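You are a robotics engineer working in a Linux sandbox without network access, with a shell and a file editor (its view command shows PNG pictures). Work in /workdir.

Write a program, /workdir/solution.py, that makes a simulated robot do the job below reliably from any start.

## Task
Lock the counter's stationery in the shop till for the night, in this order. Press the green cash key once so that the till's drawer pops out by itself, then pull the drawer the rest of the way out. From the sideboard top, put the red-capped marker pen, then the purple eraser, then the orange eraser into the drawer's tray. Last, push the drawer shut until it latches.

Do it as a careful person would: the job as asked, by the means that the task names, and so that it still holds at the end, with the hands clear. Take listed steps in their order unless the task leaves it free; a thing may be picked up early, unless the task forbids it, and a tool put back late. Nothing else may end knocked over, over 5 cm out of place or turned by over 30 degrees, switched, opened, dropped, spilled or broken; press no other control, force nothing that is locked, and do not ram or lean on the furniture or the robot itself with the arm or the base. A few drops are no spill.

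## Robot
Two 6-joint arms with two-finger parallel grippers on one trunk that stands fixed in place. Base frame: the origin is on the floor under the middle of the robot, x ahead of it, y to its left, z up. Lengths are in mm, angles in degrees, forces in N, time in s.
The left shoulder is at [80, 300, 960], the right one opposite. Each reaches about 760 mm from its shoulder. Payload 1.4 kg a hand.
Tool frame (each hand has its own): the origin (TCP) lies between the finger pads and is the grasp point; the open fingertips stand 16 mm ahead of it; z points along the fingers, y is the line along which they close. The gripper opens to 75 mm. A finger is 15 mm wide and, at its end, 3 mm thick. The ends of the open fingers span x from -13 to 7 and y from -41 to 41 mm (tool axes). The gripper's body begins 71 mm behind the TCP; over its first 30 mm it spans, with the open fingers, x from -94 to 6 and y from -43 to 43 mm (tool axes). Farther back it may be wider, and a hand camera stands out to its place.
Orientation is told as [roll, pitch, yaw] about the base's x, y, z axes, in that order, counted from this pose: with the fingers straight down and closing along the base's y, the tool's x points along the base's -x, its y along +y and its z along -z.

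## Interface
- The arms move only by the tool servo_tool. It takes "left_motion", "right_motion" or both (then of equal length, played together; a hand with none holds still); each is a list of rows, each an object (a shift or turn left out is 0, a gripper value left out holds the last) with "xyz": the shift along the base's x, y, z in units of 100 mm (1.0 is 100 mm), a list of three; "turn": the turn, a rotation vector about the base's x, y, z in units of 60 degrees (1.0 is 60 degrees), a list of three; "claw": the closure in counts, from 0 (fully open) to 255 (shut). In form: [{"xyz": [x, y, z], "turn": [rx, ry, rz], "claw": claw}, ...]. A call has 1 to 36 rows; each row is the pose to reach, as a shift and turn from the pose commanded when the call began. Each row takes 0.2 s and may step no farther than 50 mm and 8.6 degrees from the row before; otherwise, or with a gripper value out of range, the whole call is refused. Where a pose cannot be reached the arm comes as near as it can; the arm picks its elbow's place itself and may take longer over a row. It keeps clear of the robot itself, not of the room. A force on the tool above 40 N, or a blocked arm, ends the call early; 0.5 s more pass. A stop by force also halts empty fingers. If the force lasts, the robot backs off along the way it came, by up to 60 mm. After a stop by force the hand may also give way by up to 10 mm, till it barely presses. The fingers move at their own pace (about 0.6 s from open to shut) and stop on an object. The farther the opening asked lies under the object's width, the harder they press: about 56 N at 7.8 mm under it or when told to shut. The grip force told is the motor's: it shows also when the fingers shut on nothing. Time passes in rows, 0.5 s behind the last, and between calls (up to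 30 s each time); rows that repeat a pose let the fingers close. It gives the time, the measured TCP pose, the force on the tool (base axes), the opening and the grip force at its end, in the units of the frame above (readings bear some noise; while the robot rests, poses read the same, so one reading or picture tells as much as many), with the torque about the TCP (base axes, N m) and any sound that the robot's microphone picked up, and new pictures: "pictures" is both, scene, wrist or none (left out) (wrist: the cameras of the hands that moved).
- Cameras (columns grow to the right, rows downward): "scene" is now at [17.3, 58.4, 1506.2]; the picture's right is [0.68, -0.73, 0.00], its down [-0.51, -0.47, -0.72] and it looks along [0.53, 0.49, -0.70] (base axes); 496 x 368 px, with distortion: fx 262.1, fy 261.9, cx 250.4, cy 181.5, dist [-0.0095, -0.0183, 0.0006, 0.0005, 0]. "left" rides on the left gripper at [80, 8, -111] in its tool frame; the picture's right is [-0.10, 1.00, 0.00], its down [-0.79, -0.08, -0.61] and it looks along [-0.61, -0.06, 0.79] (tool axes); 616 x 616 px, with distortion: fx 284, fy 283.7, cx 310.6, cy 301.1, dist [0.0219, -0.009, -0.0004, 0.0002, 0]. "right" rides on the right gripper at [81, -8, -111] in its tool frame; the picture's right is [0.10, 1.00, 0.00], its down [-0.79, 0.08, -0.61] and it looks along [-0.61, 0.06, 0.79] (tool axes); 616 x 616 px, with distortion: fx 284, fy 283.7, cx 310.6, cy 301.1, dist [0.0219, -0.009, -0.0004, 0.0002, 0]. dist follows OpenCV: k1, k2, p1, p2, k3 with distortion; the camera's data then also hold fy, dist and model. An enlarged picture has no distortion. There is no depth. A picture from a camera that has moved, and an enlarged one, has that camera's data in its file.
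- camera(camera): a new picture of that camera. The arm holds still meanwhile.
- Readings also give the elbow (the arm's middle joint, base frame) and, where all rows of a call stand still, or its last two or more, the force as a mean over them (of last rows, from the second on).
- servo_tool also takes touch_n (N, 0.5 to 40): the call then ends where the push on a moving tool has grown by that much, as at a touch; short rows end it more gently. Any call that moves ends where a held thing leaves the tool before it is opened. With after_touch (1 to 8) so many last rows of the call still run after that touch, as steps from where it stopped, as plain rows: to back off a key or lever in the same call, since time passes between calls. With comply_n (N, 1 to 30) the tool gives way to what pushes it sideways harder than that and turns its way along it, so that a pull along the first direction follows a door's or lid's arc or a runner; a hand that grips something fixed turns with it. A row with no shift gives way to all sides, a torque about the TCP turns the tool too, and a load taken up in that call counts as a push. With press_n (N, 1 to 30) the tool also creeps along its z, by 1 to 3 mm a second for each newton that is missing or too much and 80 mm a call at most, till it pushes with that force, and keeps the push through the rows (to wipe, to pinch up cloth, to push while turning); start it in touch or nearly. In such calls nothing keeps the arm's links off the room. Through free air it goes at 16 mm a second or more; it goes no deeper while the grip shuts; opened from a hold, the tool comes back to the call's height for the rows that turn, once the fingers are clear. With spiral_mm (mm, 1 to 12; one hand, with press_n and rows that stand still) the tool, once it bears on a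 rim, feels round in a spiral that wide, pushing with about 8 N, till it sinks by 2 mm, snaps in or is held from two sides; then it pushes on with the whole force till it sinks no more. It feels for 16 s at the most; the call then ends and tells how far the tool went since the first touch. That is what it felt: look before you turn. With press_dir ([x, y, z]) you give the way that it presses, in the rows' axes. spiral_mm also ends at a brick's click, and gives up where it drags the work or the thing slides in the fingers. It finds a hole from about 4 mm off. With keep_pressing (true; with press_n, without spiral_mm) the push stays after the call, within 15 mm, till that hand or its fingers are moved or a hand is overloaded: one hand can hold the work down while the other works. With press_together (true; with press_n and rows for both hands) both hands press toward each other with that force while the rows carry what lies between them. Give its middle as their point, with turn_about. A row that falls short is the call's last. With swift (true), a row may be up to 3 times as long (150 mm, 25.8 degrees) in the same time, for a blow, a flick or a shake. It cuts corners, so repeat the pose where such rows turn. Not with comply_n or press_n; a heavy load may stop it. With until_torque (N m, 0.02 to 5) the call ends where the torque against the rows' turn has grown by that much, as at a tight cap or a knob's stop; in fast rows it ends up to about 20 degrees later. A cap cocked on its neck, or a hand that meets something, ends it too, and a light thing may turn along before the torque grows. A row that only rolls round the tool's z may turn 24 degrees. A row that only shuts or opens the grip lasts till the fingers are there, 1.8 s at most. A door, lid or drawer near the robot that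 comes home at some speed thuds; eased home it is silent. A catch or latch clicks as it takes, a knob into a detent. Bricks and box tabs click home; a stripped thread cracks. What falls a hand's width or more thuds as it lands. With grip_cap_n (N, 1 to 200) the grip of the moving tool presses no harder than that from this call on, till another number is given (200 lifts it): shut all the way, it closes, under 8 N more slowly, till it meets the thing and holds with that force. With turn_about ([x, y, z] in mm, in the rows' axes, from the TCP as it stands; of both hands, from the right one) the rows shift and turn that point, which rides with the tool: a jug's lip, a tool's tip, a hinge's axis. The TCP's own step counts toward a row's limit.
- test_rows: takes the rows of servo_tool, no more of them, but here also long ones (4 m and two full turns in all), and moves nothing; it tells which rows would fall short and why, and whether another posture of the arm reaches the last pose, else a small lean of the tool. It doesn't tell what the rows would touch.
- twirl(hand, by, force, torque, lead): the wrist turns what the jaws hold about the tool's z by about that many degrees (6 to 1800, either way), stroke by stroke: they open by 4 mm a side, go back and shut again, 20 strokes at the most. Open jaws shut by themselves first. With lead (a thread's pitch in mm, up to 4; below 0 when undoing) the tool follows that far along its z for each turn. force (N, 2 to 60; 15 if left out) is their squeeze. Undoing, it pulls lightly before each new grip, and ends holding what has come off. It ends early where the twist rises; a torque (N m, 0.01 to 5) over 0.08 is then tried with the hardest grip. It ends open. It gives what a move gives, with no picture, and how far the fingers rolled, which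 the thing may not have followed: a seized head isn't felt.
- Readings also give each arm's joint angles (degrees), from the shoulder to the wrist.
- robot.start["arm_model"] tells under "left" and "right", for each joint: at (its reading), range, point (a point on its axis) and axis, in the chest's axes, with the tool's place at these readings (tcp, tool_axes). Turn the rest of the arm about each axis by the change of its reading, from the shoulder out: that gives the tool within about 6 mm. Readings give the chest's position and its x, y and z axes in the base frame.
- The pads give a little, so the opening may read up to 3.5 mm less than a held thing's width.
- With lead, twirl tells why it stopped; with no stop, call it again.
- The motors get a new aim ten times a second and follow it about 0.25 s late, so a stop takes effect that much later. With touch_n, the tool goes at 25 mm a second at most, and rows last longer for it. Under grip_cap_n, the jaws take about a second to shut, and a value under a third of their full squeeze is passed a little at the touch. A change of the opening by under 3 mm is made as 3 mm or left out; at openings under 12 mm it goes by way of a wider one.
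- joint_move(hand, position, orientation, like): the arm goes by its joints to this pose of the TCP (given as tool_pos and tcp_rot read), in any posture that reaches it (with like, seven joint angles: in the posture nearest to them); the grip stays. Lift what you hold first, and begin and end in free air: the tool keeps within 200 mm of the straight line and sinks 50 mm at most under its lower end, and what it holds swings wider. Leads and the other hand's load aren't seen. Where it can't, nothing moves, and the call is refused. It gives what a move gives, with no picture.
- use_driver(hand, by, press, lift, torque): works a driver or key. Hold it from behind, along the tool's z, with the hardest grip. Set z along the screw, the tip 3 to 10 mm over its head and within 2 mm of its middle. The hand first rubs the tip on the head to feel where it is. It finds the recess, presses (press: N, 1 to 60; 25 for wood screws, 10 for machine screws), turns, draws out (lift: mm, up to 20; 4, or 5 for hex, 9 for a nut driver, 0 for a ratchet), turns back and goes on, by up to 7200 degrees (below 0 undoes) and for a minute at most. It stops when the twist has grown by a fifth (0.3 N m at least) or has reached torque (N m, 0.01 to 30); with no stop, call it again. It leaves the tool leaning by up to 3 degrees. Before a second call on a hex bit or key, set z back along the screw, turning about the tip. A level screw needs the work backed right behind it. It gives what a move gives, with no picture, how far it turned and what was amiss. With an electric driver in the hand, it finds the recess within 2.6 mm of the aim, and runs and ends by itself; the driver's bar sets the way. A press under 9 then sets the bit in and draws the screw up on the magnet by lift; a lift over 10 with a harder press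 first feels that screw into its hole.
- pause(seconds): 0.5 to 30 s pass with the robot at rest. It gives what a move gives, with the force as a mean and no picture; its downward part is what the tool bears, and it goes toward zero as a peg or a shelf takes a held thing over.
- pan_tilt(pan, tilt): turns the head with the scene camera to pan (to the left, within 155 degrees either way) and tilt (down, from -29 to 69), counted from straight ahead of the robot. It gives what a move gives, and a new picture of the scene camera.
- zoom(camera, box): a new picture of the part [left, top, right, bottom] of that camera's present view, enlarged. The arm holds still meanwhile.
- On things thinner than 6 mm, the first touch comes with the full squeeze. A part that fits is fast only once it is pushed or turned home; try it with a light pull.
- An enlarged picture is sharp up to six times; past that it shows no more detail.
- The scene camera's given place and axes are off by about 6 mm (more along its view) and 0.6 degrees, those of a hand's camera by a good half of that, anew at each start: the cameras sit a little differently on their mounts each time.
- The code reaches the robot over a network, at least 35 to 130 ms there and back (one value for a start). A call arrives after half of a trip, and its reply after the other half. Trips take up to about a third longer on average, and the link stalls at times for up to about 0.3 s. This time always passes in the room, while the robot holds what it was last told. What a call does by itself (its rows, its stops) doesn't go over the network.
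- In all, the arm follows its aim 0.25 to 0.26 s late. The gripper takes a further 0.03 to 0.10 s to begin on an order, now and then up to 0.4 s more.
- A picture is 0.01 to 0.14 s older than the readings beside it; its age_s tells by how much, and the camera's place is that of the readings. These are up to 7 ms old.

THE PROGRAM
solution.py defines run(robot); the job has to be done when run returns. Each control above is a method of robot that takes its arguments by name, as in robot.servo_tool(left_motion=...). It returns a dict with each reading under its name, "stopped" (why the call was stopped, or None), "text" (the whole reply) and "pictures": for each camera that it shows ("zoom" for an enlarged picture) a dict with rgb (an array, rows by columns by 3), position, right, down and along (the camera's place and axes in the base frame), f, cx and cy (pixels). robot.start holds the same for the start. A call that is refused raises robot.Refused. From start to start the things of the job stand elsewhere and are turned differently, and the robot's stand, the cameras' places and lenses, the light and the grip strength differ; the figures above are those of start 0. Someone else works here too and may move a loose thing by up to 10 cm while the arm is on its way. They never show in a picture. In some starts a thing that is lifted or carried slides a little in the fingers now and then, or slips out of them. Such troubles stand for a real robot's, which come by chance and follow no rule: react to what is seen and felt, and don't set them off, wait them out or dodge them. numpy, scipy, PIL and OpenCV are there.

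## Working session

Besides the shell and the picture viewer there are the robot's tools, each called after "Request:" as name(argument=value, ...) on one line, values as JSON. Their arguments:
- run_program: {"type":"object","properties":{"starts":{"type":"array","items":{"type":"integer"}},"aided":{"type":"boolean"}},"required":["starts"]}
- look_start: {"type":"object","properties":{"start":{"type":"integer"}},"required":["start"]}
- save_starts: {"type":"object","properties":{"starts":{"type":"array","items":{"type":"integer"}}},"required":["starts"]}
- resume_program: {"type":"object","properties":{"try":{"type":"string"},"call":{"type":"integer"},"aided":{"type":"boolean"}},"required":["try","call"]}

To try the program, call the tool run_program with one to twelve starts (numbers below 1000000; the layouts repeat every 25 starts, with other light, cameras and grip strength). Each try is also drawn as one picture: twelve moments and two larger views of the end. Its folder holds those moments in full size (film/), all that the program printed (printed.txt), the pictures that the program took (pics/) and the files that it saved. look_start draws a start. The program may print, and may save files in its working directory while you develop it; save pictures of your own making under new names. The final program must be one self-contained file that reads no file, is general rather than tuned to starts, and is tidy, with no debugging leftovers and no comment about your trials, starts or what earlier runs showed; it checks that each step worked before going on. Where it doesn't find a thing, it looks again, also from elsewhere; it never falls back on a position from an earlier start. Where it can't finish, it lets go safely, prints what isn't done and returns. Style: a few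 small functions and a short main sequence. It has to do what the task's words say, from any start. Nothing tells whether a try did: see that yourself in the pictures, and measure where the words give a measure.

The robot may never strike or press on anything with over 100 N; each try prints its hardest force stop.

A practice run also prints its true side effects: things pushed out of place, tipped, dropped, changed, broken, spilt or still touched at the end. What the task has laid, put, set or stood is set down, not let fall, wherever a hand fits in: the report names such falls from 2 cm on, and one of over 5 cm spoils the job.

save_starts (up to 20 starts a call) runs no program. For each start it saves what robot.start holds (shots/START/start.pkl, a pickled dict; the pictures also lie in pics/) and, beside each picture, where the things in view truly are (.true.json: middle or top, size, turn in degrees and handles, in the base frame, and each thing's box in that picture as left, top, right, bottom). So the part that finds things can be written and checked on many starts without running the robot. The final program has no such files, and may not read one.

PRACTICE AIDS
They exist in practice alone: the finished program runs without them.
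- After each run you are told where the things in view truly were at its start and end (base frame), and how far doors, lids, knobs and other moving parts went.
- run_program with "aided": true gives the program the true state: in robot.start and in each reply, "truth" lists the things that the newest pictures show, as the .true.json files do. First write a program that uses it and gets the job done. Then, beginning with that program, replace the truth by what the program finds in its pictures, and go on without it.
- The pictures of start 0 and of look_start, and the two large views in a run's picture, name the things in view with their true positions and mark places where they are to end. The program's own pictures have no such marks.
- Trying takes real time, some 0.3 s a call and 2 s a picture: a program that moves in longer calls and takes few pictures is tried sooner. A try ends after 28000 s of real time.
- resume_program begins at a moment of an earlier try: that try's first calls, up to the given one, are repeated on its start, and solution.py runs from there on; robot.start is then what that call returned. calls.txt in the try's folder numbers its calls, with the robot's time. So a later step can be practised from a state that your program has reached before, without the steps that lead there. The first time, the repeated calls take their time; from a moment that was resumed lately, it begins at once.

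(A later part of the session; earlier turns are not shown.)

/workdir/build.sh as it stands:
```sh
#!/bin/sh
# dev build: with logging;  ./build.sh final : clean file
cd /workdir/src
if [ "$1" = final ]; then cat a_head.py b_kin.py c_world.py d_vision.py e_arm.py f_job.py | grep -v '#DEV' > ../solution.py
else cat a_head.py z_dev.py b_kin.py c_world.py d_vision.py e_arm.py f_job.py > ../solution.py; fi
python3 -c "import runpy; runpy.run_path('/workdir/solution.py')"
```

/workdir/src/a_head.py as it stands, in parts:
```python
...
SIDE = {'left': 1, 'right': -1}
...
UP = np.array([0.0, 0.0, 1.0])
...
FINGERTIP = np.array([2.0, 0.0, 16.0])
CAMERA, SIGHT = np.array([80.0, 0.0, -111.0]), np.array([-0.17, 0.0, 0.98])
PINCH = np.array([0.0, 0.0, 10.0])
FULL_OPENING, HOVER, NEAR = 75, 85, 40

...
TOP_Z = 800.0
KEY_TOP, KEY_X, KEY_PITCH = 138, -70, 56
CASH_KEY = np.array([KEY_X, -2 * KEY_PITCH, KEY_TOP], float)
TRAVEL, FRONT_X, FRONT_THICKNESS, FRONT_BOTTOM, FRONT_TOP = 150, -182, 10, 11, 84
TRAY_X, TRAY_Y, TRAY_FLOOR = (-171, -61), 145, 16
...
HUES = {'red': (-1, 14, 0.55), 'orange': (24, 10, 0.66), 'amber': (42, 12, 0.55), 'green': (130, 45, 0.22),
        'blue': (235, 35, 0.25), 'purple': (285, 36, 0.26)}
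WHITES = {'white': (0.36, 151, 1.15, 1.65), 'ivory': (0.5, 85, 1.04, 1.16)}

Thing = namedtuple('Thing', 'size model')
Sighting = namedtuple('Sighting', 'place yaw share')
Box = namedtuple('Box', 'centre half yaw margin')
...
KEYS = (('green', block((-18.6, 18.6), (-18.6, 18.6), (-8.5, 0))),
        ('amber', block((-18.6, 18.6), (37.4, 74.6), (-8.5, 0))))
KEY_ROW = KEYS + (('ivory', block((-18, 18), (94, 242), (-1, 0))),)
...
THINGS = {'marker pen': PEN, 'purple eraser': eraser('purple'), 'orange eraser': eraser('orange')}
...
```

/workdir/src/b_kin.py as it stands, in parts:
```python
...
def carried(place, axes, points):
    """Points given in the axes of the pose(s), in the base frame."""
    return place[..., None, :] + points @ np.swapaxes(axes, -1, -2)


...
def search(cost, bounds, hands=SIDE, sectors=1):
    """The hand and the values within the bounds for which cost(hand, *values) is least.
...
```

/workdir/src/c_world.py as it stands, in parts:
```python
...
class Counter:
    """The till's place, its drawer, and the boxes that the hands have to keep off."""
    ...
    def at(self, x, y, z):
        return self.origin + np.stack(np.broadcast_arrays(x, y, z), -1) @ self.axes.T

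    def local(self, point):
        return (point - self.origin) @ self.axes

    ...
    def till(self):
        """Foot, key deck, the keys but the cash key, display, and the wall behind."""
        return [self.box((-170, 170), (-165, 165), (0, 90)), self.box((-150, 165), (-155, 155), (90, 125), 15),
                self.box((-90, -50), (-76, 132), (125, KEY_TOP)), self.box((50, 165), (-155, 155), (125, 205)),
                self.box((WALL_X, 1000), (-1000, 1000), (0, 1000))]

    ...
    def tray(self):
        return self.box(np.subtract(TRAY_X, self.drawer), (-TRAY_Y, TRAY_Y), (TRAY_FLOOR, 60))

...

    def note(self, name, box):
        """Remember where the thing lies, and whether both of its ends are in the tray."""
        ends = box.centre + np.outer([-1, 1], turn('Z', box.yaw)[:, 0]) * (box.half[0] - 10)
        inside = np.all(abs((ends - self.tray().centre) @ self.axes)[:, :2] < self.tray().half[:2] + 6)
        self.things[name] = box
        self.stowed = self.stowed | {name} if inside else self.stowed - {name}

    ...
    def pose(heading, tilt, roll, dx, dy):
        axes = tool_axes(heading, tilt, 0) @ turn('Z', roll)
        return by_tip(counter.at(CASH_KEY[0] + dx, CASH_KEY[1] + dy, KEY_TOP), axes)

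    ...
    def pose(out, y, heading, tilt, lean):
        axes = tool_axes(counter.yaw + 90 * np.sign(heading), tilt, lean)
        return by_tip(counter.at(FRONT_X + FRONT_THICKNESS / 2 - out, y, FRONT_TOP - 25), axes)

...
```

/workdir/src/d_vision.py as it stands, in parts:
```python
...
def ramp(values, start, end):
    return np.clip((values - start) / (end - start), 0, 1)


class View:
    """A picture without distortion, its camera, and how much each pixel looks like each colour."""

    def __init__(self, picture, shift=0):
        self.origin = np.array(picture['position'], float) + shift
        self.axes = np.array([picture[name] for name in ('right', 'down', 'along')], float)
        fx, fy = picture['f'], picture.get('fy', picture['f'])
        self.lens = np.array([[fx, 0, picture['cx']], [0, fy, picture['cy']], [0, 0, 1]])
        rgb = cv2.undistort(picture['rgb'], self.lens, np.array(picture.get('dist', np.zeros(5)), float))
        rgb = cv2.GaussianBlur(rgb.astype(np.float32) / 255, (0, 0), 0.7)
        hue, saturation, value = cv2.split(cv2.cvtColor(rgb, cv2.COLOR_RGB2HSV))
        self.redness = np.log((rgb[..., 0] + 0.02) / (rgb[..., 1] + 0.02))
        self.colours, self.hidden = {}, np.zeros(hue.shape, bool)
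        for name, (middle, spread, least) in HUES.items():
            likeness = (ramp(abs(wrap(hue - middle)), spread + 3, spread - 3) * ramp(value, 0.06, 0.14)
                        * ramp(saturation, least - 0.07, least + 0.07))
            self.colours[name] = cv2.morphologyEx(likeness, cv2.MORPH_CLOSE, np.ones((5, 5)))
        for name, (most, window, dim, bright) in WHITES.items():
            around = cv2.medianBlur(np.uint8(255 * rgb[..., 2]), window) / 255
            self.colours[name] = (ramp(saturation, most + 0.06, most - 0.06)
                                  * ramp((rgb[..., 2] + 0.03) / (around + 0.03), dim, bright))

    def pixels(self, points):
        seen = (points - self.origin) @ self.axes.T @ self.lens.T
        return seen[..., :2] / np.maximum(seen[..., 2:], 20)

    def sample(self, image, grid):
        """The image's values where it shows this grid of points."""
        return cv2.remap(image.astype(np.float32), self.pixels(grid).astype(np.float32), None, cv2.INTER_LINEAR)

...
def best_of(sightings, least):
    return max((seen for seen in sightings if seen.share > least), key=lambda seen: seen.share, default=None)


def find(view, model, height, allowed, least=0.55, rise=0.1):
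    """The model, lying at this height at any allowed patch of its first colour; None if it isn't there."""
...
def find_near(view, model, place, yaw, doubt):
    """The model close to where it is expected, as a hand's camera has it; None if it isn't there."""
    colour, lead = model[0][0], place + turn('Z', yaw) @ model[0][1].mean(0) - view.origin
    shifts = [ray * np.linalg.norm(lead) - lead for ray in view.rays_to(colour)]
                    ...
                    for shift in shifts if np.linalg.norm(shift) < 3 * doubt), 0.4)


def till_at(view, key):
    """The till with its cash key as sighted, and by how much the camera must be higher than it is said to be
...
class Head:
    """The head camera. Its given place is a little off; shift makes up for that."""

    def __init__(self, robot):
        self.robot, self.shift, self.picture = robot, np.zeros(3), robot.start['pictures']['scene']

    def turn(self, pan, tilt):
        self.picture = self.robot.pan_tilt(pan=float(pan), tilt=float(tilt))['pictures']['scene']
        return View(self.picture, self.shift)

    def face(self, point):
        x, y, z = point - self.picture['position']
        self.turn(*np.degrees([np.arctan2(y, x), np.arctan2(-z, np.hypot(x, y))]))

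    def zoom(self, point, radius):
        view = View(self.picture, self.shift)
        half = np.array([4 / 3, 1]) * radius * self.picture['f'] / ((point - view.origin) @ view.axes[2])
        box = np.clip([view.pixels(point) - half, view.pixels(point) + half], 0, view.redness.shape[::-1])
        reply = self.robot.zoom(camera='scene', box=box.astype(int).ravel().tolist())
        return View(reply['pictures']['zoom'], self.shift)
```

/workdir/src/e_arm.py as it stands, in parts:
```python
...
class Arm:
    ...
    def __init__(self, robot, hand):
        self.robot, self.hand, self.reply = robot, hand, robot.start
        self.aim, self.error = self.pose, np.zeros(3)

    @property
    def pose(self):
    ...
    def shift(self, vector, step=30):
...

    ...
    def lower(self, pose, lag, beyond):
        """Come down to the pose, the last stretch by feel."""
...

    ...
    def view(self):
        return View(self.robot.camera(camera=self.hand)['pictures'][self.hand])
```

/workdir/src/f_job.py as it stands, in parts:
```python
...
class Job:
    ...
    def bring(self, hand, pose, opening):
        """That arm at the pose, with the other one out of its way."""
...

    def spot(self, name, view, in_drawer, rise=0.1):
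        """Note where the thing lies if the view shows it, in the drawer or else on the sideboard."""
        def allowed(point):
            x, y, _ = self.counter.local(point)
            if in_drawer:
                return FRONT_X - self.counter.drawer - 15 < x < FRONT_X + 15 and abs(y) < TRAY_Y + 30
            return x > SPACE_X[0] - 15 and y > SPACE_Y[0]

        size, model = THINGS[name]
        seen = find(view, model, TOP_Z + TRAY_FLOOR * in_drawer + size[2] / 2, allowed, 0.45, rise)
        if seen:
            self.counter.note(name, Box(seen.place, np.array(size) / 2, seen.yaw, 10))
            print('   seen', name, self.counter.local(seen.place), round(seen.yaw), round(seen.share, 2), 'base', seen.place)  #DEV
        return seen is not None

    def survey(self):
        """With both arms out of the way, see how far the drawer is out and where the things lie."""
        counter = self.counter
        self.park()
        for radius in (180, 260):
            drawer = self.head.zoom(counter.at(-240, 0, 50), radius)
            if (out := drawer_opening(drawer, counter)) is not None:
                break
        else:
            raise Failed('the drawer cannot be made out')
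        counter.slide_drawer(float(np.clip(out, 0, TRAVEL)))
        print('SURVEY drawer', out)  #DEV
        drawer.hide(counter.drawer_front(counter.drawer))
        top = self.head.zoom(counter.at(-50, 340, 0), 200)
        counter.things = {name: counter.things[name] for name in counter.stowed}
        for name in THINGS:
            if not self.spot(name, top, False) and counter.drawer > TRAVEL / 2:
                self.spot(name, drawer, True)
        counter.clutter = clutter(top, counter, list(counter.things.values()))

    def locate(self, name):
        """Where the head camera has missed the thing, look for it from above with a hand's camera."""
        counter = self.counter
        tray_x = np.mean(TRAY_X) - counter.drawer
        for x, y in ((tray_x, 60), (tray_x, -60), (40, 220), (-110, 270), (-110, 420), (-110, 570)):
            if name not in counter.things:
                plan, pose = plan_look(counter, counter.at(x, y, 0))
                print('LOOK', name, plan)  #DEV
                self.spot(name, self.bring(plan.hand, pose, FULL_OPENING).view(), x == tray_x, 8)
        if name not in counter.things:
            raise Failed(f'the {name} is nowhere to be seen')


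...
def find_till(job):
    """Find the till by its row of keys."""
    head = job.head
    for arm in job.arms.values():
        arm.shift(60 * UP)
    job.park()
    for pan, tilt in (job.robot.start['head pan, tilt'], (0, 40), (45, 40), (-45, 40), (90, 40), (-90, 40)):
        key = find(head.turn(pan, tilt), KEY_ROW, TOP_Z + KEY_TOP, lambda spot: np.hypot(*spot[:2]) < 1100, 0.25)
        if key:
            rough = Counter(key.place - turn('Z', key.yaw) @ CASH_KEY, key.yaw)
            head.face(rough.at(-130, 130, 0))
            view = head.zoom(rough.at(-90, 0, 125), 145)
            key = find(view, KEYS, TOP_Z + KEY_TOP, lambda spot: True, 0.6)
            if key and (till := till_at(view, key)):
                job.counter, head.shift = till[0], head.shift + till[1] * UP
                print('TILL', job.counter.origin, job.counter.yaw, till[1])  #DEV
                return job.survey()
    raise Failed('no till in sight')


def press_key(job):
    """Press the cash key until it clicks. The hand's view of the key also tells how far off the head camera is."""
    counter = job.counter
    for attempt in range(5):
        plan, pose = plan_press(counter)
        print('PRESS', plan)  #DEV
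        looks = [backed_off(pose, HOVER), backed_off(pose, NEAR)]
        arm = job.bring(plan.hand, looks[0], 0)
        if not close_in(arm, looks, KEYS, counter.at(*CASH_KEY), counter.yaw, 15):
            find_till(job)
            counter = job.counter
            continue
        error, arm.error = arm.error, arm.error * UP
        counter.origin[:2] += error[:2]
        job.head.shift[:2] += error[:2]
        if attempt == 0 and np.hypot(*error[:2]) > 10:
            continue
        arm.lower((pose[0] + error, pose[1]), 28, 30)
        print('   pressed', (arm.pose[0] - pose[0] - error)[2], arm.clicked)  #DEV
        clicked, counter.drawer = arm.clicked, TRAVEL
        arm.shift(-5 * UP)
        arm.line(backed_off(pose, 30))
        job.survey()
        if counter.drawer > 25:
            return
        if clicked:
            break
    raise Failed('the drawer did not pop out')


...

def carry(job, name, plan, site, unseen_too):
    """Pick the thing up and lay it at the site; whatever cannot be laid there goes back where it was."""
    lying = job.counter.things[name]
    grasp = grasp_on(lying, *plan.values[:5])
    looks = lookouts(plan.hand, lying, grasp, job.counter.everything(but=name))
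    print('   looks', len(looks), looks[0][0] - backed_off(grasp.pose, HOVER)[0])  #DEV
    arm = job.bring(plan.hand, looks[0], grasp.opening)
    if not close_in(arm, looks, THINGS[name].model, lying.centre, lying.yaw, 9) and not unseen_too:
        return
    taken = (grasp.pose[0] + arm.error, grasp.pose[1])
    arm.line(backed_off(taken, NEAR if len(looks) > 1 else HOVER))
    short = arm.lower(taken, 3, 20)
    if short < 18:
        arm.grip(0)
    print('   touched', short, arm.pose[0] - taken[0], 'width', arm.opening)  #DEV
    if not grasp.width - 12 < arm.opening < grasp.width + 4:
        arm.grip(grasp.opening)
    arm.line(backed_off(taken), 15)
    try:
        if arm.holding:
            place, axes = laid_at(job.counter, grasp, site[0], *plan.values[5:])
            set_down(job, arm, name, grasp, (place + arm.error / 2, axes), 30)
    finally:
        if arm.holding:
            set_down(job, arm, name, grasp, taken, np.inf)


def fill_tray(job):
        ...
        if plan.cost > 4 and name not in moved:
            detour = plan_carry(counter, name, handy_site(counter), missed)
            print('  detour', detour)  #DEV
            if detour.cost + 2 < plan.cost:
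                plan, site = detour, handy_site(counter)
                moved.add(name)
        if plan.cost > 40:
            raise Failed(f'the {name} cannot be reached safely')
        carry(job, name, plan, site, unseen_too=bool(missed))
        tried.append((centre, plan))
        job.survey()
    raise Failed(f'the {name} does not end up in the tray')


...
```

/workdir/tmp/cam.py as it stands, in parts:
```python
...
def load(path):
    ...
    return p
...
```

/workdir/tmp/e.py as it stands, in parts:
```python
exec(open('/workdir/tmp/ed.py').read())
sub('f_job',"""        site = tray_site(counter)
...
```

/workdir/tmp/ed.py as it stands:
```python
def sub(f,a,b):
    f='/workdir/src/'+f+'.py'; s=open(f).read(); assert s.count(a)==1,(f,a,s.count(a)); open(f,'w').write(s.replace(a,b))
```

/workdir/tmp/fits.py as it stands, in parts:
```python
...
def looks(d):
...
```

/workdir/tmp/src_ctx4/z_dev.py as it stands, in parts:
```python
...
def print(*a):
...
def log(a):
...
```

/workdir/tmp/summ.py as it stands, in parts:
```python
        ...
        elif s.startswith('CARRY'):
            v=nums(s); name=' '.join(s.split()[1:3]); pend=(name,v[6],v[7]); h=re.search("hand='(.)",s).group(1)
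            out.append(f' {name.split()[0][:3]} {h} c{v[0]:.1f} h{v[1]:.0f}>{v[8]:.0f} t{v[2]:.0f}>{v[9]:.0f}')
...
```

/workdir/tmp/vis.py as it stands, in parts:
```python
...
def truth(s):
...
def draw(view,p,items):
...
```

```bash
cd /workdir && cat > tmp/cstat.py <<'E'
import pickle,numpy as np,cv2
np.set_printoptions(suppress=True,precision=2,linewidth=200)
D=pickle.load(open('tmp/colours.pkl','rb'))
def hsv(a): return cv2.cvtColor(np.float32(a)[None],cv2.COLOR_RGB2HSV)[0]
nom=np.median([d['deck']/d['deck'][1] for d in D.values()],0); print('deck',nom)
for k in ('deck','foot','front','wood','stain','purple','wpurple','orange','worange','red','wred'):
    R=[r for r in D if k in D[r]]; a=np.array([D[r][k] for r in R]); g=np.array([nom/(D[r]['deck']/D[r]['deck'][1]) for r in R])
    s=f'{k:8}'
    for x in (a,a*g):
        h=hsv(x); h[:,0]=(h[:,0]+40)%360-40
        s+=f" | hue {np.percentile(h[:,0],[0,10,50,90,100]).round()} sat {np.percentile(h[:,1],[0,50,100])}"
    print(s, 'val',np.percentile(a.max(1),[0,50,100]))
c=np.array([d['deck']/d['deck'][1]/nom for d in D.values()]); print(np.percentile(c,[0,10,50,90,100],axis=0).T)
r=[k for k in D if '353' in k][0]; print({k:(255*v).round() for k,v in D[r].items()})
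E
python3 tmp/cstat.py; grep -l . runs/01[1-6]*/log.txt | xargs -n1 dirname | xargs python3 tmp/summ.py | grep -E "NONE[0-9]+ t" | grep -v "d(1[234]" | cut -c1-120
```

```text
deck [1.07 1.   0.85]
deck     | hue [28. 37. 41. 50. 57.] sat [0.13 0.2  0.38] | hue [41. 41. 41. 41. 41.] sat [0.21 0.21 0.21] val [0.64 0.72 0.87]
foot     | hue [25. 32. 38. 48. 53.] sat [0.1  0.19 0.4 ] | hue [33. 35. 37. 39. 39.] sat [0.18 0.2  0.23] val [0.19 0.23 0.29]
front    | hue [26. 32. 37. 45. 50.] sat [0.15 0.25 0.44] | hue [34. 36. 37. 38. 39.] sat [0.23 0.24 0.29] val [0.17 0.2  0.25]
wood     | hue [19. 20. 22. 24. 25.] sat [0.36 0.42 0.55] | hue [19. 21. 22. 23. 25.] sat [0.41 0.42 0.44] val [0.33 0.42 0.51]
stain    | hue [ 27. 234. 238. 241. 261.] sat [0.04 0.38 0.45] | hue [ 37. 237. 238. 239. 240.] sat [0.03 0.38 0.4 ] val [0.35 0.55 0.7 ]
purple   | hue [-38. 268. 276. 282. 309.] sat [0.29 0.37 0.42] | hue [273. 274. 278. 280. 283.] sat [0.3  0.37 0.41] val [0.44 0.57 0.72]
wpurple  | hue [ 22.  32.  48.  86. 309.] sat [0.   0.07 0.38] | hue [ 20.  39.  41.  63. 122.] sat [0.03 0.08 0.37] val [0.42 0.92 1.  ]
orange   | hue [21. 24. 25. 27. 28.] sat [0.76 0.8  0.85] | hue [24. 24. 25. 26. 27.] sat [0.77 0.8  0.82] val [0.66 0.79 0.95]
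worange  | hue [25. 32. 40. 66. 82.] sat [0.03 0.1  0.3 ] | hue [33. 36. 39. 42. 45.] sat [0.08 0.11 0.13] val [0.66 0.85 0.99]
red      | hue [3. 3. 4. 5. 5.] sat [0.66 0.7  0.77] | hue [3. 4. 4. 4. 4.] sat [0.68 0.7  0.73] val [0.62 0.77 0.95]
wred     | hue [11. 17. 27. 43. 57.] sat [0.03 0.11 0.27] | hue [15. 19. 27. 40. 78.] sat [0.02 0.12 0.17] val [0.76 0.92 1.  ]
[[0.94 0.96 1.   1.02 1.17]
 [1.   1.   1.   1.   1.  ]
 [0.92 0.98 1.   1.03 1.04]]
{'deck': array([204., 163., 127.], dtype=float32), 'foot': array([66., 51., 40.], dtype=float32), 'front': array([57., 43., 32.], dtype=float32), 'stain': array([ 98.,  85., 124.], dtype=float32), 'wood': array([122.,  76.,  55.], dtype=float32), 'red': array([191.,  56.,  44.], dtype=float32), 'wred': array([252., 210., 184.], dtype=float32), 'purple': array([161., 104., 140.], dtype=float32), 'wpurple': array([255., 225., 200.], dtype=float32), 'orange': array([203.,  91.,  31.], dtype=float32), 'worange': array([223., 184., 156.], dtype=float32)}
 ora l c5.0 h-34>46 t31>29 det4.7 NONE85 t23 w0 <<202s left hand out of reach, approached as far as the arm can: ro>> D1
 ora l c4.7 h-35>46 t30>28 det4.4 NONE40 t7 w21 <<232s stopped in row 5 (left hand): the held thing left the tool; >> D1
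 ora l c6.8 h-45>45 t21>21 det6.6 NONE85 t1 w21 L3 D131 d(15,8)z22 s0.7
```

Request:
save_starts(starts=[500,501,502,503,504,505,506,507,508,509,510,511,512,513,514,515,516,517,518,519])

```text
shots/500: start.pkl, pics/000_scene.true.json, pics/000_right.true.json, pics/000_left.true.json
shots/501: start.pkl, pics/000_scene.true.json, pics/000_right.true.json, pics/000_left.true.json
shots/502: start.pkl, pics/000_scene.true.json, pics/000_right.true.json, pics/000_left.true.json
shots/503: start.pkl, pics/000_scene.true.json, pics/000_right.true.json, pics/000_left.true.json
shots/504: start.pkl, pics/000_scene.true.json, pics/000_right.true.json, pics/000_left.true.json
shots/505: start.pkl, pics/000_scene.true.json, pics/000_right.true.json, pics/000_left.true.json
shots/506: start.pkl, pics/000_scene.true.json, pics/000_right.true.json, pics/000_left.true.json
shots/507: start.pkl, pics/000_scene.true.json, pics/000_right.true.json, pics/000_left.true.json
shots/508: start.pkl, pics/000_scene.true.json, pics/000_right.true.json, pics/000_left.true.json
shots/509: start.pkl, pics/000_scene.true.json, pics/000_right.true.json, pics/000_left.true.json
shots/510: start.pkl, pics/000_scene.true.json, pics/000_right.true.json, pics/000_left.true.json
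shots/511: start.pkl, pics/000_scene.true.json, pics/000_right.true.json, pics/000_left.true.json
shots/512: start.pkl, pics/000_scene.true.json, pics/000_right.true.json, pics/000_left.true.json
shots/513: start.pkl, pics/000_scene.true.json, pics/000_right.true.json, pics/000_left.true.json
shots/514: start.pkl, pics/000_scene.true.json, pics/000_right.true.json, pics/000_left.true.json
shots/515: start.pkl, pics/000_scene.true.json, pics/000_right.true.json, pics/000_left.true.json
shots/516: start.pkl, pics/000_scene.true.json, pics/000_right.true.json, pics/000_left.true.json
shots/517: start.pkl, pics/000_scene.true.json, pics/000_right.true.json, pics/000_left.true.json
shots/518: start.pkl, pics/000_scene.true.json, pics/000_right.true.json, pics/000_left.true.json
shots/519: start.pkl, pics/000_scene.true.json, pics/000_right.true.json, pics/000_left.true.json
```

```bash
cd /workdir && cat > tmp/cast.py <<'E'
# cast of each camera, from start pictures: ratio to the median picture of the same layout
import glob,re,cv2,numpy as np,collections
np.set_printoptions(suppress=True,precision=2,linewidth=200)
P=collections.defaultdict(dict)
for d in glob.glob('runs/0*_start*')+glob.glob('shots/*'):
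    s=int(re.search(r'(\d+)$',d).group(1))
    for cam in ('scene','left','right'):
        im=cv2.imread(f'{d}/pics/000_{cam}.png')
        if im is not None:
            m=im.reshape(-1,3)[:,::-1].mean(0); P[s][cam]=np.r_[m[0]/m[1],m[2]/m[1],m[1]]
rows=[]
for s in P:
    same=[t for t in P if t%25==s%25]
    rows.append([s]+[x for cam in ('scene','left','right') for x in P[s][cam]/np.median([P[t][cam] for t in same],0)])
rows=np.array(rows); print(len(rows)); print(np.percentile(rows[:,1:],[0,5,25,75,95,100],axis=0))
o=np.argsort(-np.abs(np.log(rows[:,[1,2,4,5,7,8]])).max(1))[:10]; print(rows[o])
E
python3 tmp/cast.py
```

```text
103
[[0.89 0.91 0.81 0.91 0.93 0.83 0.93 0.95 0.86]
 [0.96 0.97 0.87 0.96 0.96 0.89 0.95 0.97 0.91]
 [0.99 0.99 0.96 0.99 0.99 0.96 0.99 0.99 0.96]
 [1.01 1.01 1.06 1.01 1.01 1.04 1.01 1.01 1.05]
 [1.05 1.04 1.17 1.03 1.03 1.11 1.04 1.04 1.18]
 [1.19 1.05 1.34 1.07 1.07 1.19 1.07 1.05 1.44]]
[[353.     1.19   0.91   0.88   1.02   1.01   1.07   1.02   0.99   1.06]
 [  9.     0.89   1.03   1.34   1.     0.99   0.98   1.01   1.     1.02]
 [501.     0.97   1.03   1.16   0.91   1.05   0.93   0.98   1.     1.02]
 [  3.     0.91   1.04   0.98   1.02   0.96   0.83   1.04   0.96   0.94]
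 [203.     1.08   0.95   1.09   0.96   1.03   1.13   0.99   1.01   1.14]
 [  5.     0.93   1.05   1.14   0.99   1.02   0.93   1.04   1.     1.04]
 [511.     1.01   1.     1.06   0.98   1.     1.03   0.93   1.05   1.04]
 [505.     0.99   1.01   1.02   1.07   0.96   0.98   1.02   1.     1.03]
 [108.     0.98   1.02   1.     1.05   0.93   0.99   1.     1.     1.  ]
 [312.     0.97   1.03   1.14   0.96   1.07   1.12   1.     1.     1.02]]
```

```bash
cd /workdir && cat > tmp/wcast.py <<'E'
import glob,re,cv2,numpy as np,collections
np.set_printoptions(suppress=True,precision=3,linewidth=200)
P=collections.defaultdict(dict)
def ratio(px): m=px.reshape(-1,3)[:,::-1].mean(0); return np.r_[m[0]/m[1],m[2]/m[1],m[1]]
for d in glob.glob('runs/0*_start*')+glob.glob('shots/*'):
    s=int(re.search(r'(\d+)$',d).group(1))
    for cam in ('left','right'):
        im=cv2.imread(f'{d}/pics/000_{cam}.png')
        if im is not None: P[s][cam]=ratio(im[:400]),ratio(im[470:600,240:400])
for cam in ('left','right'):
    A=np.array([np.r_[P[s][cam][0]/np.median([P[t][cam][0] for t in P if t%25==s%25],0),P[s][cam][1]] for s in P])
    print(cam,np.percentile(A[:,3:],[0,10,50,90,100],axis=0).T,'corr',np.corrcoef(A[:,0],A[:,3])[0,1].round(2),np.corrcoef(A[:,1],A[:,4])[0,1].round(2))
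    print(' slope',np.polyfit(A[:,0],A[:,3]/np.median(A[:,3]),1),np.polyfit(A[:,1],A[:,4]/np.median(A[:,4]),1), 'resid',np.std(A[:,3]/np.median(A[:,3])-A[:,0]),np.std(A[:,4]/np.median(A[:,4])-A[:,1]),'raw',A[:,:2].std(0))
for d in sorted(glob.glob('runs/016_*'))[:4]:
    print(d,np.array([ratio(cv2.imread(f)[470:600,240:400])[:2] for f in sorted(glob.glob(d+'/pics/*_left.png'))]).T)
E
python3 tmp/wcast.py; python3 tmp/grid.py tmp/g.png 4 0.45 shots/501/pics/000_left.png shots/505/pics/000_left.png shots/511/pics/000_right.png shots/503/pics/000_right.png
```

```text
left [[  0.951   1.007   1.044   1.07    1.128]
 [  0.862   0.897   0.926   0.949   0.987]
 [ 56.775  63.051  75.286  90.751 122.463]] corr 0.92 0.83
 slope [0.986 0.013] [0.998 0.003] resid 0.010193294194249539 0.013723572392043904 raw [0.024 0.021]
right [[ 0.946  0.999  1.039  1.082  1.124]
 [ 0.841  0.888  0.927  0.956  0.985]
 [37.522 50.105 62.717 87.354 99.479]] corr 0.78 0.65
 slope [ 1.013 -0.013] [0.971 0.027] resid 0.020397114983995518 0.023412497838928334 raw [0.025 0.021]
runs/016_start326 [[1.061 1.082 1.088 1.106 1.099 1.095 1.094 1.121 1.123 1.07  1.065]
 [0.926 0.91  0.902 0.842 0.853 0.879 0.88  0.854 0.852 0.915 0.922]]
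runs/016_start329 [[1.066 1.071 1.074 1.117 1.116 1.107 1.104]
 [0.862 0.856 0.85  0.785 0.79  0.802 0.815]]
runs/016_start333 [[1.055]
 [0.933]]
runs/016_start339 [[1.043 1.082 1.092 1.081 1.081 1.107 1.102 1.084 1.084 1.079 1.08 ]
 [0.917 0.864 0.853 0.857 0.862 0.825 0.833 0.851 0.861 0.856 0.854]]
```

View /workdir/tmp/g.png

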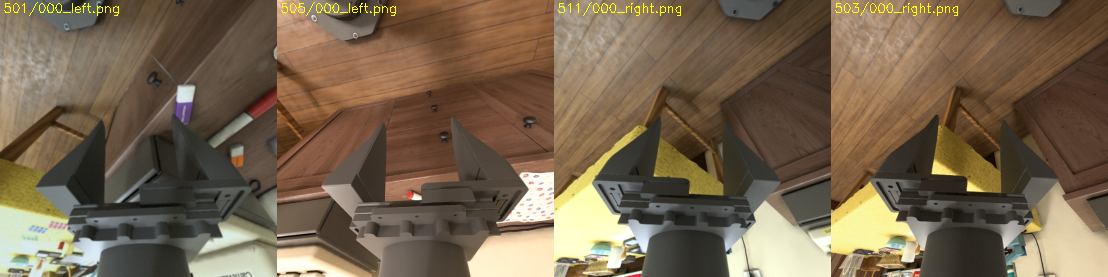

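```bash
cd /workdir && python3 - <<'E'
exec(open('/workdir/tmp/ed.py').read())
sub('a_head',"""WHITES = {'white': (0.36, 151, 1.15, 1.65), 'ivory': (0.5, 85, 1.04, 1.16)}
""","""WHITES = {'white': (0.36, 151, 1.15, 1.65), 'ivory': (0.5, 85, 1.04, 1.16)}
DECK_TINT, GRIPPER_TINT = np.array([1.07, 1, 0.85]), np.array([1.04, 1, 0.93])
""")
sub('d_vision',"""class View:
    \"\"\"A picture without distortion, its camera, and how much each pixel looks like each colour.\"\"\"

    def __init__(self, picture, shift=0):
""","""def white_balance(pixels, tint):
    \"\"\"Gains for red, green and blue that give these pixels the tint that they are known to have.\"\"\"
    colour = pixels.mean((0, 1)) + 1e-3
    return np.clip(tint * colour[1] / colour, 0.7, 1.4)


class View:
    \"\"\"A picture without distortion, its camera, and how much each pixel looks like each colour.\"\"\"

    def __init__(self, picture, gains=1, shift=0):
""")
sub('d_vision',"""        rgb = cv2.GaussianBlur(rgb.astype(np.float32) / 255, (0, 0), 0.7)
""","""        self.rgb = rgb = cv2.GaussianBlur(np.float32(np.minimum(rgb / 255 * gains, 1)), (0, 0), 0.7)
""")
sub('d_vision',"""            around = cv2.medianBlur(np.uint8(255 * rgb[..., 2]), window) / 255
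            self.colours[name] = (ramp(saturation, most + 0.06, most - 0.06)
                                  * ramp((rgb[..., 2] + 0.03) / (around + 0.03), dim, bright))
""","""            around = cv2.medianBlur(np.uint8(255 * rgb.min(-1)), window) / 255
            self.colours[name] = (ramp(saturation, most + 0.06, most - 0.06)
                                  * ramp((rgb.min(-1) + 0.03) / (around + 0.03), dim, bright))
""")
sub('d_vision',"""    return max((seen for seen in sightings if seen.share > least), key=lambda seen: seen.share, default=None)
""","""    return max((seen for seen in sightings if seen and seen.share > least), key=lambda seen: seen.share, default=None)
""")
sub('d_vision',"""    \"\"\"The head camera. Its given place is a little off; shift makes up for that.\"\"\"

    def __init__(self, robot):
        self.robot, self.shift, self.picture = robot, np.zeros(3), robot.start['pictures']['scene']

    def turn(self, pan, tilt):
        self.picture = self.robot.pan_tilt(pan=float(pan), tilt=float(tilt))['pictures']['scene']
        return View(self.picture, self.shift)
""","""    \"\"\"The head camera. Its colours and its given place are a little off; gains and shift make up for that.\"\"\"

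    def __init__(self, robot):
        self.robot, self.picture = robot, robot.start['pictures']['scene']
        self.gains, self.shift = np.ones(3), np.zeros(3)

    def turn(self, pan, tilt):
        self.picture = self.robot.pan_tilt(pan=float(pan), tilt=float(tilt))['pictures']['scene']
        return View(self.picture, self.gains, self.shift)
""")
sub('d_vision',"        view = View(self.picture, self.shift)\n","        view = View(self.picture, self.gains, self.shift)\n")
sub('d_vision',"return View(reply['pictures']['zoom'], self.shift)","return View(reply['pictures']['zoom'], self.gains, self.shift)")
sub('e_arm',"""        self.aim, self.error = self.pose, np.zeros(3)
""","""        self.aim, self.error = self.pose, np.zeros(3)
        self.gains = white_balance(robot.start['pictures'][hand]['rgb'][GRIPPER_IN_VIEW], GRIPPER_TINT)
""")
sub('e_arm',"['pictures'][self.hand])","['pictures'][self.hand], self.gains)")
sub('a_head',"""CAMERA, SIGHT = np.array([80.0, 0.0, -111.0]), np.array([-0.17, 0.0, 0.98])
""","""CAMERA, SIGHT = np.array([80.0, 0.0, -111.0]), np.array([-0.17, 0.0, 0.98])
GRIPPER_IN_VIEW = np.s_[470:600, 240:400]
""")
sub('f_job',"""                job.counter, head.shift = till[0], head.shift + till[1] * UP
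""","""                job.counter, head.shift = till[0], head.shift + till[1] * UP
                deck = rough.at(*np.mgrid[-130:-110:2, 0:120:2], 125)
                head.gains = head.gains * white_balance(view.sample(view.rgb, deck), DECK_TINT)
""")
sub('f_job',"""        \"\"\"Note where the thing lies if the view shows it, in the drawer or else on the sideboard.\"\"\"
""","""        \"\"\"The thing as the view shows it, in the drawer or else on the sideboard; None if it isn't there.\"\"\"
""")
sub('f_job',"""        seen = find(view, model, TOP_Z + TRAY_FLOOR * in_drawer + size[2] / 2, allowed, 0.45, rise)
        if seen:
            self.counter.note(name, Box(seen.place, np.array(size) / 2, seen.yaw, 10))
            print('   seen', name, self.counter.local(seen.place), round(seen.yaw), round(seen.share, 2), 'base', seen.place)  #DEV
        return seen is not None
""","""        return find(view, model, TOP_Z + TRAY_FLOOR * in_drawer + size[2] / 2, allowed, 0.45, rise)
""")
sub('f_job',"""            if not self.spot(name, top, False) and counter.drawer > TRAVEL / 2:
                self.spot(name, drawer, True)
""","""            inside = self.spot(name, drawer, True) if counter.drawer > TRAVEL / 2 else None
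            counter.note(name, best_of([inside, self.spot(name, top, False)], 0))
""")
sub('f_job',"""                self.spot(name, self.bring(plan.hand, pose, FULL_OPENING).view(), x == tray_x, 8)
""","""                view = self.bring(plan.hand, pose, FULL_OPENING).view()
                counter.note(name, self.spot(name, view, x == tray_x, 8))
""")
sub('c_world',"""    def note(self, name, box):
        \"\"\"Remember where the thing lies, and whether both of its ends are in the tray.\"\"\"
""","""    def note(self, name, seen):
        \"\"\"If the thing was seen, remember where it lies and whether both of its ends are in the tray.\"\"\"
        if seen is None:
            return
        print('   seen', name, self.local(seen.place), round(seen.yaw), round(seen.share, 2), 'base', seen.place)  #DEV
        box = Box(seen.place, np.array(THINGS[name].size) / 2, seen.yaw, 10)
""")
E
grep -n "View(" src/*.py; ./build.sh; cat tmp/fits.py
```

```text
src/d_vision.py:182:        return View(self.picture, self.gains, self.shift)
src/d_vision.py:189:        view = View(self.picture, self.gains, self.shift)
src/d_vision.py:193:        return View(reply['pictures']['zoom'], self.gains, self.shift)
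src/e_arm.py:132:        return View(self.robot.camera(camera=self.hand)['pictures'][self.hand], self.gains)
# overlay of the wrist fits of one run: python3 tmp/fits.py runs/DIR [first last]
exec(open('/workdir/tmp/vis.py').read())
def nums(s): return [float(x) for x in re.findall(r'-?\d+\.?\d*(?:e-?\d+)?',s.replace('float64',''))]
def looks(d):
    F=[f for f in sorted(glob.glob(d+'/pics/*.png')) if re.search(r'(left|right).png',f) and '000_' not in f]; at={}; name=None; out=[]; prior={}; hand=None
    for l in open(d+'/log.txt'):
        s=l.strip()
        if s.startswith('seen'): v=nums(s); at[' '.join(s.split()[1:3])]=(np.array(v[5:8]),v[3])
        elif s.startswith('CARRY'): name=' '.join(s.split()[1:3])
        elif s.startswith('LOOK'): F.pop(0)
        elif s.startswith('close_in'):
            f=F.pop(0); v=nums(s); hand=f[-8:]
            if name: out.append((f,name,*at[name],prior.get(hand,np.zeros(3)),None if 'None' in s else v[1:]))
            if 'None' not in s: prior[hand]=np.array(v[1:4])*([1,1,1] if name else [0,0,1])
    return out
if __name__=='__main__':
  ims=[]; L=looks(sys.argv[1])
  for f,name,place,yaw,prior,v in (L[int(sys.argv[2]):int(sys.argv[3])] if sys.argv[2:] else L):
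    p=load(f); w=View(p); print(f[-12:],name,prior,v)
    im=draw(w,{**p,'rgb':np.uint8(255*(p['rgb']/255)**0.7)},[carried(place+v[:3],turn('Z',yaw+v[3]),q) for _,q in THINGS[name].model] if v else [])
    ims.append(cv2.resize(im[90:290,210:410],None,fx=1.6,fy=1.6))
  while len(ims)%4: ims.append(ims[0]*0)
  cv2.imwrite('/workdir/tmp/g.png',np.vstack([np.hstack(ims[i:i+4]) for i in range(0,len(ims),4)]))
```

```bash
cd /workdir && cat > tmp/casttest.py <<'E'
exec(open('/workdir/tmp/vis.py').read())
CASTS=[(1,1,1),(1.2,1,0.88),(0.82,1,1.12),(1,1.1,1),(1,0.9,1),(1.3,1.3,1.3),(0.65,0.65,0.65)]
def cast(p,g): return {**p,'rgb':np.uint8(np.clip(p['rgb']*np.array(g),0,255))}
R=sorted(glob.glob('runs/01[3-6]_*'))[int(sys.argv[1])::int(sys.argv[2])]
for r in R:
    Z=sorted(glob.glob(f'{r}/pics/*_zoom.png')); S=sorted(glob.glob(f'{r}/pics/*_scene.png')); s=r[-3:]+' '
    T,th=truth(int(r[-3:]))
    for g in CASTS:
        a=find(View(cast(load(S[1]),g)),KEY_ROW,TOP_Z+KEY_TOP,lambda p:np.hypot(*p[:2])<1100,0.25)
        ok=a and np.linalg.norm(a.place-T.at(*CASH_KEY))<40
        s+=f"| {'%.0f'%(10*a.share) if ok else 'X'}"
        v=View(cast(load(Z[0]),g)); k=find(v,KEYS,TOP_Z+KEY_TOP,lambda p:True,0.6); t=k and till_at(v,k)
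        if not t: s+=' NOKEY' if not k else ' NOLAST'; continue
        c,dz=t; G=white_balance(v.sample(v.rgb,Counter(k.place-turn('Z',k.yaw)@CASH_KEY,k.yaw).at(*np.mgrid[-130:-110:2,0:120:2],125)),DECK_TINT)
        s+=f' {10*k.share:.0f} '
        for z in (Z[2],Z[-1]):
            v=View(cast(load(z),g),G,dz*UP)
            for n,(sz,m) in THINGS.items():
                f=find(v,m,TOP_Z+sz[2]/2,lambda q:c.local(q)[1]>170 and c.local(q)[0]>-201,0.3)
                s+=f'{min(10*f.share,9):.0f}' if f else '.'
            s+=' '
    print(s,flush=True)
E
(timeout 560 python3 tmp/casttest.py 0 4 > tmp/c0.txt &  timeout 560 python3 tmp/casttest.py 1 4 > tmp/c1.txt; wait); cat tmp/c0.txt tmp/c1.txt
```

```text
310 | 6 9 999 ... | 4 8 999 ... | X NOKEY| 6 9 999 ... | 3 8 999 ... | 6 9 998 ... | 6 9 999 ... 
314 | 7 9 999 ... | 3 8 999 ... | X NOKEY| 7 9 999 ... | 4 8 999 ... | 7 9 999 ... | 7 9 999 ... 
318 | 6 9 999 ... | 3 8 999 ... | X NOKEY| 6 9 999 ... | 3 8 999 ... | 6 9 998 ... | 6 9 999 ... 
323 | 6 9 999 ... | 4 8 999 ... | X NOKEY| 6 9 999 ... | 4 8 999 ... | 6 9 996 ... | 6 9 999 ... 
343 | 7 10 999 ... | X 7 999 ... | 5 9 999 ... | 8 10 999 ... | 4 7 999 ... | 7 10 999 ... | 7 10 999 ... 
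326 | 6 9 999 ... | 4 8 999 ... | X NOKEY| 7 9 999 ... | 3 8 999 ... | 7 9 999 ... | 6 9 999 ... 
342 | 7 9 999 ... | 4 8 999 ... | X NOKEY| 7 9 999 ... | 4 8 999 ... | 7 9 999 ... | 7 9 999 ... 
447 | 6 9 999 ... | X 7 999 ... | X NOKEY| 6 9 999 ... | X NOKEY| 5 9 996 ... | 6 9 999 ... 
311 | 6 9 999 ... | 3 8 999 ... | X NOKEY| 6 9 999 ... | 3 8 999 ... | 6 9 999 ... | 6 9 999 ... 
315 | 6 9 999 ... | X 7 999 ... | X 7 999 ... | 7 9 999 ... | 3 7 999 ... | 6 9 999 ... | 7 9 999 ... 
319 | 6 9 999 ... | 5 8 999 ... | X NOKEY| 5 7 999 ... | 4 8 999 ... | 6 9 999 ... | 6 9 999 ... 
345 | 6 9 998 ... | 3 8 998 ... | X NOKEY| 6 9 998 ... | 3 8 998 ... | 6 9 998 ... | 6 9 998 ... 
347 | 5 9 999 ... | 4 8 999 ... | X NOKEY| 5 9 999 ... | 3 8 999 ... | 5 9 999 ... | 6 9 999 ... 
329 | 7 9 999 ... | 3 7 997 ... | X NOKEY| 7 9 999 ... | 4 8 999 ... | 7 9 994 ... | 7 9 999 ... 
348 | 7 9 979 ... | 3 7 979 ... | X NOKEY| 7 9 999 ... | 4 7 979 ... | 7 9 998 ... | 7 9 999 ... 
```

```bash
cd /workdir && python3 - <<'E'
exec(open('/workdir/tmp/ed.py').read())
sub('f_job',"""    for pan, tilt in (job.robot.start['head pan, tilt'], (0, 40), (45, 40), (-45, 40), (90, 40), (-90, 40)):
        key = find(""","""    directions = (job.robot.start['head pan, tilt'], (0, 40), (45, 40), (-45, 40), (90, 40), (-90, 40))
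    for (pan, tilt), warmth in itertools.product(directions, (0, 0.13, -0.13)):
        head.gains = np.exp(warmth * np.array([1, 0, -0.7]))
        key = find(""")
sub('f_job','''    """Find the till by its row of keys."""''','''    """Find the till by its row of keys, whichever way the camera's colours lean, and balance them on its deck."""''')
E
./build.sh; cat > tmp/wtest.py <<'E'
__name__='x'; exec(open('/workdir/tmp/fits.py').read())
R=sorted(glob.glob('runs/01[3-6]_*'))[int(sys.argv[1])::2]
for r in R:
    if '353' in r: continue
    s=r[-3:]; G={h:white_balance(load(f'{r}/pics/000_{h}.png')['rgb'][GRIPPER_IN_VIEW],GRIPPER_TINT) for h in SIDE}; k=0
    for f,name,place,yaw,prior,v in looks(r):
        seen=find_near(View(load(f),G['left' if 'left' in f else 'right']),THINGS[name].model,place+prior,yaw,9 if not k%2 else 6); k+=1
        if v and seen:
            d=np.linalg.norm(seen.place-place-v[:3]); ds=seen.share-v[4]
            s+=' .' if d<3 and ds>-0.08 else f' {name[:3]}{d:.0f}/{v[4]:.2f}>{seen.share:.2f}'
        else: s+=f" {'seen' if v else 'NONE'}>{'%.2f'%seen.share if seen else 'NONE'}"
    print(s,flush=True)
E
(timeout 560 python3 tmp/wtest.py 0 > tmp/c0.txt &  timeout 560 python3 tmp/wtest.py 1 > tmp/c1.txt; wait); cat tmp/c0.txt tmp/c1.txt
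```

```text
310 . . . . . .
312 . . . . . .
314 . . . . . .
316 . . . . . .
318 . . . . . . . .
321 . . . pur3/0.83>0.85 . . . . ora3/0.87>0.88 .
323 . . pur4/0.83>0.87 . . .
349 . . . . . .
343 . . . . . .
372 . . . . . . . .
326 . . . . . . . .
333 . . . . . .
342 . . . . . .
447 seen>NONE . pur6/0.69>0.65 . . . . .
311 . . . . . .
313 . . . . . .
315 . . . . . . . . . NONE>NONE . .
317 . . . pur1/0.55>0.44 . .
319 . . . . . .
322 . NONE>NONE . . . . . . . .
345 . . . NONE>NONE . . . .
350 . . . . . .
347 . . . . . .
397 NONE>NONE seen>NONE . . pur4/0.64>0.64 . .
329 . . . . . .
339 . . . . . . . NONE>NONE . .
348 . . . NONE>NONE . . . .
422 . . . . . .
```

```bash
cd /workdir && cat > tmp/wlow.py <<'E'
__name__='x'; exec(open('/workdir/tmp/fits.py').read())
ims=[]
for r,i in (('016_start447',0),('016_start447',2),('015_start397',1),('013_start317',3),('016_start339',7),('016_start348',3),('014_start345',3),('016_start422',3)):
    r='runs/'+r; f,name,place,yaw,prior,v=looks(r)[i]
    G=white_balance(load(f'{r}/pics/000_{f.split("_")[-1]}')['rgb'][GRIPPER_IN_VIEW],GRIPPER_TINT); p=load(f); w=View(p,G); m=THINGS[name].model
    a,b=[find_near(x,m,place+prior,yaw,9) for x in (View(p),w)]
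    print(r,name,prior,v and v[:3],G.round(2).tolist(),[s and ((s.place-place).round().tolist(),round(s.share,2)) for s in (a,b)])
    im=draw(w,{**p,'rgb':np.uint8(255*np.minimum(p['rgb']/255*G,1)**0.7)},[carried(b.place,turn('Z',b.yaw),q) for _,q in m] if b else [])
    c=w.pixels(place+prior).astype(int); c=np.clip(c,80,536); W=np.s_[c[1]-80:c[1]+80,c[0]-80:c[0]+80]
    k=np.uint8(255*np.stack([w.colours['white'],w.colours['white'],w.colours[m[0][0]]],-1))
    ims.append(cv2.resize(np.hstack([im[W],k[W]]),None,fx=1,fy=1))
cv2.imwrite('/workdir/tmp/g.png',np.vstack([np.hstack(ims[i:i+4]) for i in range(0,len(ims),4)]))
E
python3 tmp/wlow.py
```

```text
runs/016_start447 marker pen [  0.    0.  -10.6] [-23.2, -5.7, -4.6] [0.99, 1.0, 1.03] [None, None]
runs/016_start447 purple eraser [-20.5  -7.6  -4.7] [-14.6, -10.9, -6.4] [0.99, 1.0, 1.03] [([-15.0, -10.0, -5.0], np.float64(0.67)), ([-16.0, -6.0, -4.0], np.float64(0.65))]
runs/015_start397 marker pen [ 0.   0.  -3.9] [-14.5, -10.1, -2.9] [1.01, 1.0, 0.98] [([-14.0, -11.0, -5.0], np.float64(0.87)), ([-14.0, -9.0, -2.0], np.float64(0.87))]
runs/013_start317 purple eraser [ 1.5 -8.8  1. ] [0.4, -7.6, 0.5] [1.06, 1.0, 0.95] [([1.0, -11.0, -2.0], np.float64(0.56)), ([1.0, -14.0, -3.0], np.float64(0.45))]
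runs/016_start339 orange eraser [ 13.5 -12.3  30.6] None [1.0, 1.0, 1.01] [([1.0, -7.0, 8.0], np.float64(0.9)), ([1.0, -7.0, 8.0], np.float64(0.9))]
runs/016_start348 purple eraser [ 1.8 10.9  3.2] None [0.99, 1.0, 1.0] [None, None]
runs/014_start345 purple eraser [-7.6  1.   3. ] None [1.0, 1.0, 1.01] [None, None]
runs/016_start422 purple eraser [-7.7 -4.3 -1. ] [-6.2, -8.1, -3.1] [1.03, 1.0, 0.99] [([-6.0, -10.0, -4.0], np.float64(0.62)), ([-6.0, -10.0, -4.0], np.float64(0.62))]
```

View /workdir/tmp/g.png

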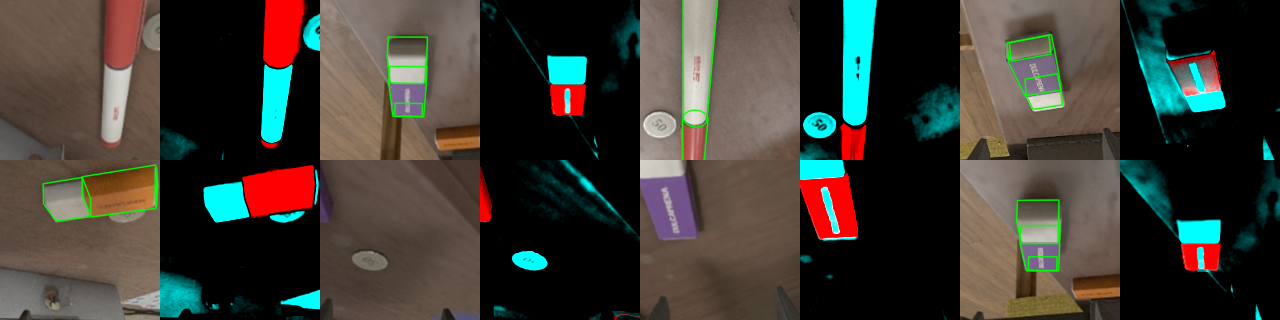

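```bash
cd /workdir && cat > tmp/kshare.py <<'E'
exec(open('/workdir/tmp/vis.py').read())
def nums(s): return [float(x) for x in re.findall(r'-?\d+\.?\d*(?:e-?\d+)?',s.replace('float64',''))]
A=[];E=[]
for r in sorted(glob.glob('runs/01[1-6]_*')):
    T,_=truth(int(r[-3:])); L=[l.strip() for l in open(r+'/log.txt')]
    t=nums([l for l in L if l.startswith('TILL')][0]); c=Counter(np.array(t[:3]),t[3])
    e=nums([l for l in L if l.startswith('close_in 40')][0])
    A.append(np.r_[(T.at(*CASH_KEY)-c.at(*CASH_KEY))[:2],e[1:3],c.yaw-T.yaw,int(r[-3:])%25])
    prev=None; i0=[i for i,l in enumerate(L) if l.startswith('PULL')][0]; hand=None; last={}
    for l in L[i0:]:
        if l.startswith('CARRY'): hand=re.search("hand='(.)",l).group(1)
        if l.startswith('close_in 40') and 'None' not in l and '353' not in r:
            v=np.array(nums(l)[1:4])
            if hand in last: E.append(np.r_[last[hand],v])
            last[hand]=v
A=np.array(A); E=np.array(E)
print('head err rms',A[:,:2].std(0),'arm err mean',(A[:,2:4]-A[:,:2]).mean(0),'sd',(A[:,2:4]-A[:,:2]).std(0),'yaw',A[:,4].mean(),A[:,4].std())
for k in (0,.5,.6,.7,.8,1): d=np.linalg.norm(A[:,:2]-k*A[:,2:4],axis=1); print(k,np.sqrt((d**2).mean()).round(1),d.max().round(1))
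for k in (0,.5,.7,.85,1): d=E[:,3:]-k*E[:,:3]; print('prior',k,np.sqrt((d**2).mean(0)),np.linalg.norm(d,axis=1).max().round(1))
E
python3 tmp/kshare.py
```

```text
head err rms [7.3 8.2] arm err mean [4.4 1.4] sd [4.4 3.7] yaw -0.07039220908528208 0.501987816175301
0 11.0 24.4
0.5 6.7 14.7
0.6 6.3 14.1
0.7 6.2 13.7
0.8 6.3 13.2
1 7.4 14.2
prior 0 [6.5 7.9 9.3] 43.1
prior 0.5 [4.7 5.4 6.4] 29.3
prior 0.7 [4.7 5.  5.7] 28.1
prior 0.85 [4.9 5.  5.4] 27.3
prior 1 [5.4 5.4 5.4] 26.4
```

```bash
cd /workdir && python3 - <<'E'
exec(open('/workdir/tmp/ed.py').read())
sub('a_head',"'purple': (285, 36, 0.26)","'purple': (285, 36, 0.23)")
sub('f_job',"""        error, arm.error = arm.error, arm.error * UP
        counter.origin[:2] += error[:2]
        job.head.shift[:2] += error[:2]
        if attempt == 0 and np.hypot(*error[:2]) > 10:
            continue
        arm.lower((pose[0] + error, pose[1]), 28, 30)
        print('   pressed', (arm.pose[0] - pose[0] - error)[2], arm.clicked)  #DEV
""","""        pose, off = (pose[0] + arm.error, pose[1]), arm.error * [0.75, 0.75, 0]
        counter.origin, job.head.shift, arm.error = counter.origin + off, job.head.shift + off, arm.error - off
        if attempt == 0 and np.linalg.norm(off) > 8:
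            continue
        arm.lower(pose, 28, 30)
        print('   pressed', (arm.pose[0] - pose[0])[2], arm.clicked)  #DEV
""")
sub('f_job',"""    \"\"\"Press the cash key until it clicks. The hand's view of the key also tells how far off the head camera is.\"\"\"""",
"""    \"\"\"Press the cash key until it clicks. Most of the error that the hand sees at the key is the head camera's.\"\"\"""")
sub('f_job',"""def carry(job, name, plan, site, unseen_too):
    \"\"\"Pick the thing up and lay it at the site; whatever cannot be laid there goes back where it was.\"\"\"
""","""def carry(job, name, plan, site, retry):
    \"\"\"Pick the thing up and lay it at the site; whatever cannot be laid there goes back where it was.
    On a retry the hand's camera searches more widely, and the head camera's word will do if it finds nothing.\"\"\"
""")
sub('f_job',"lying.centre, lying.yaw, 9) and not unseen_too:","lying.centre, lying.yaw, 14 if retry else 9) and not retry:")
sub('f_job',"unseen_too=bool(missed)","retry=bool(missed)")
E
./build.sh
```

```text
(no output)
```

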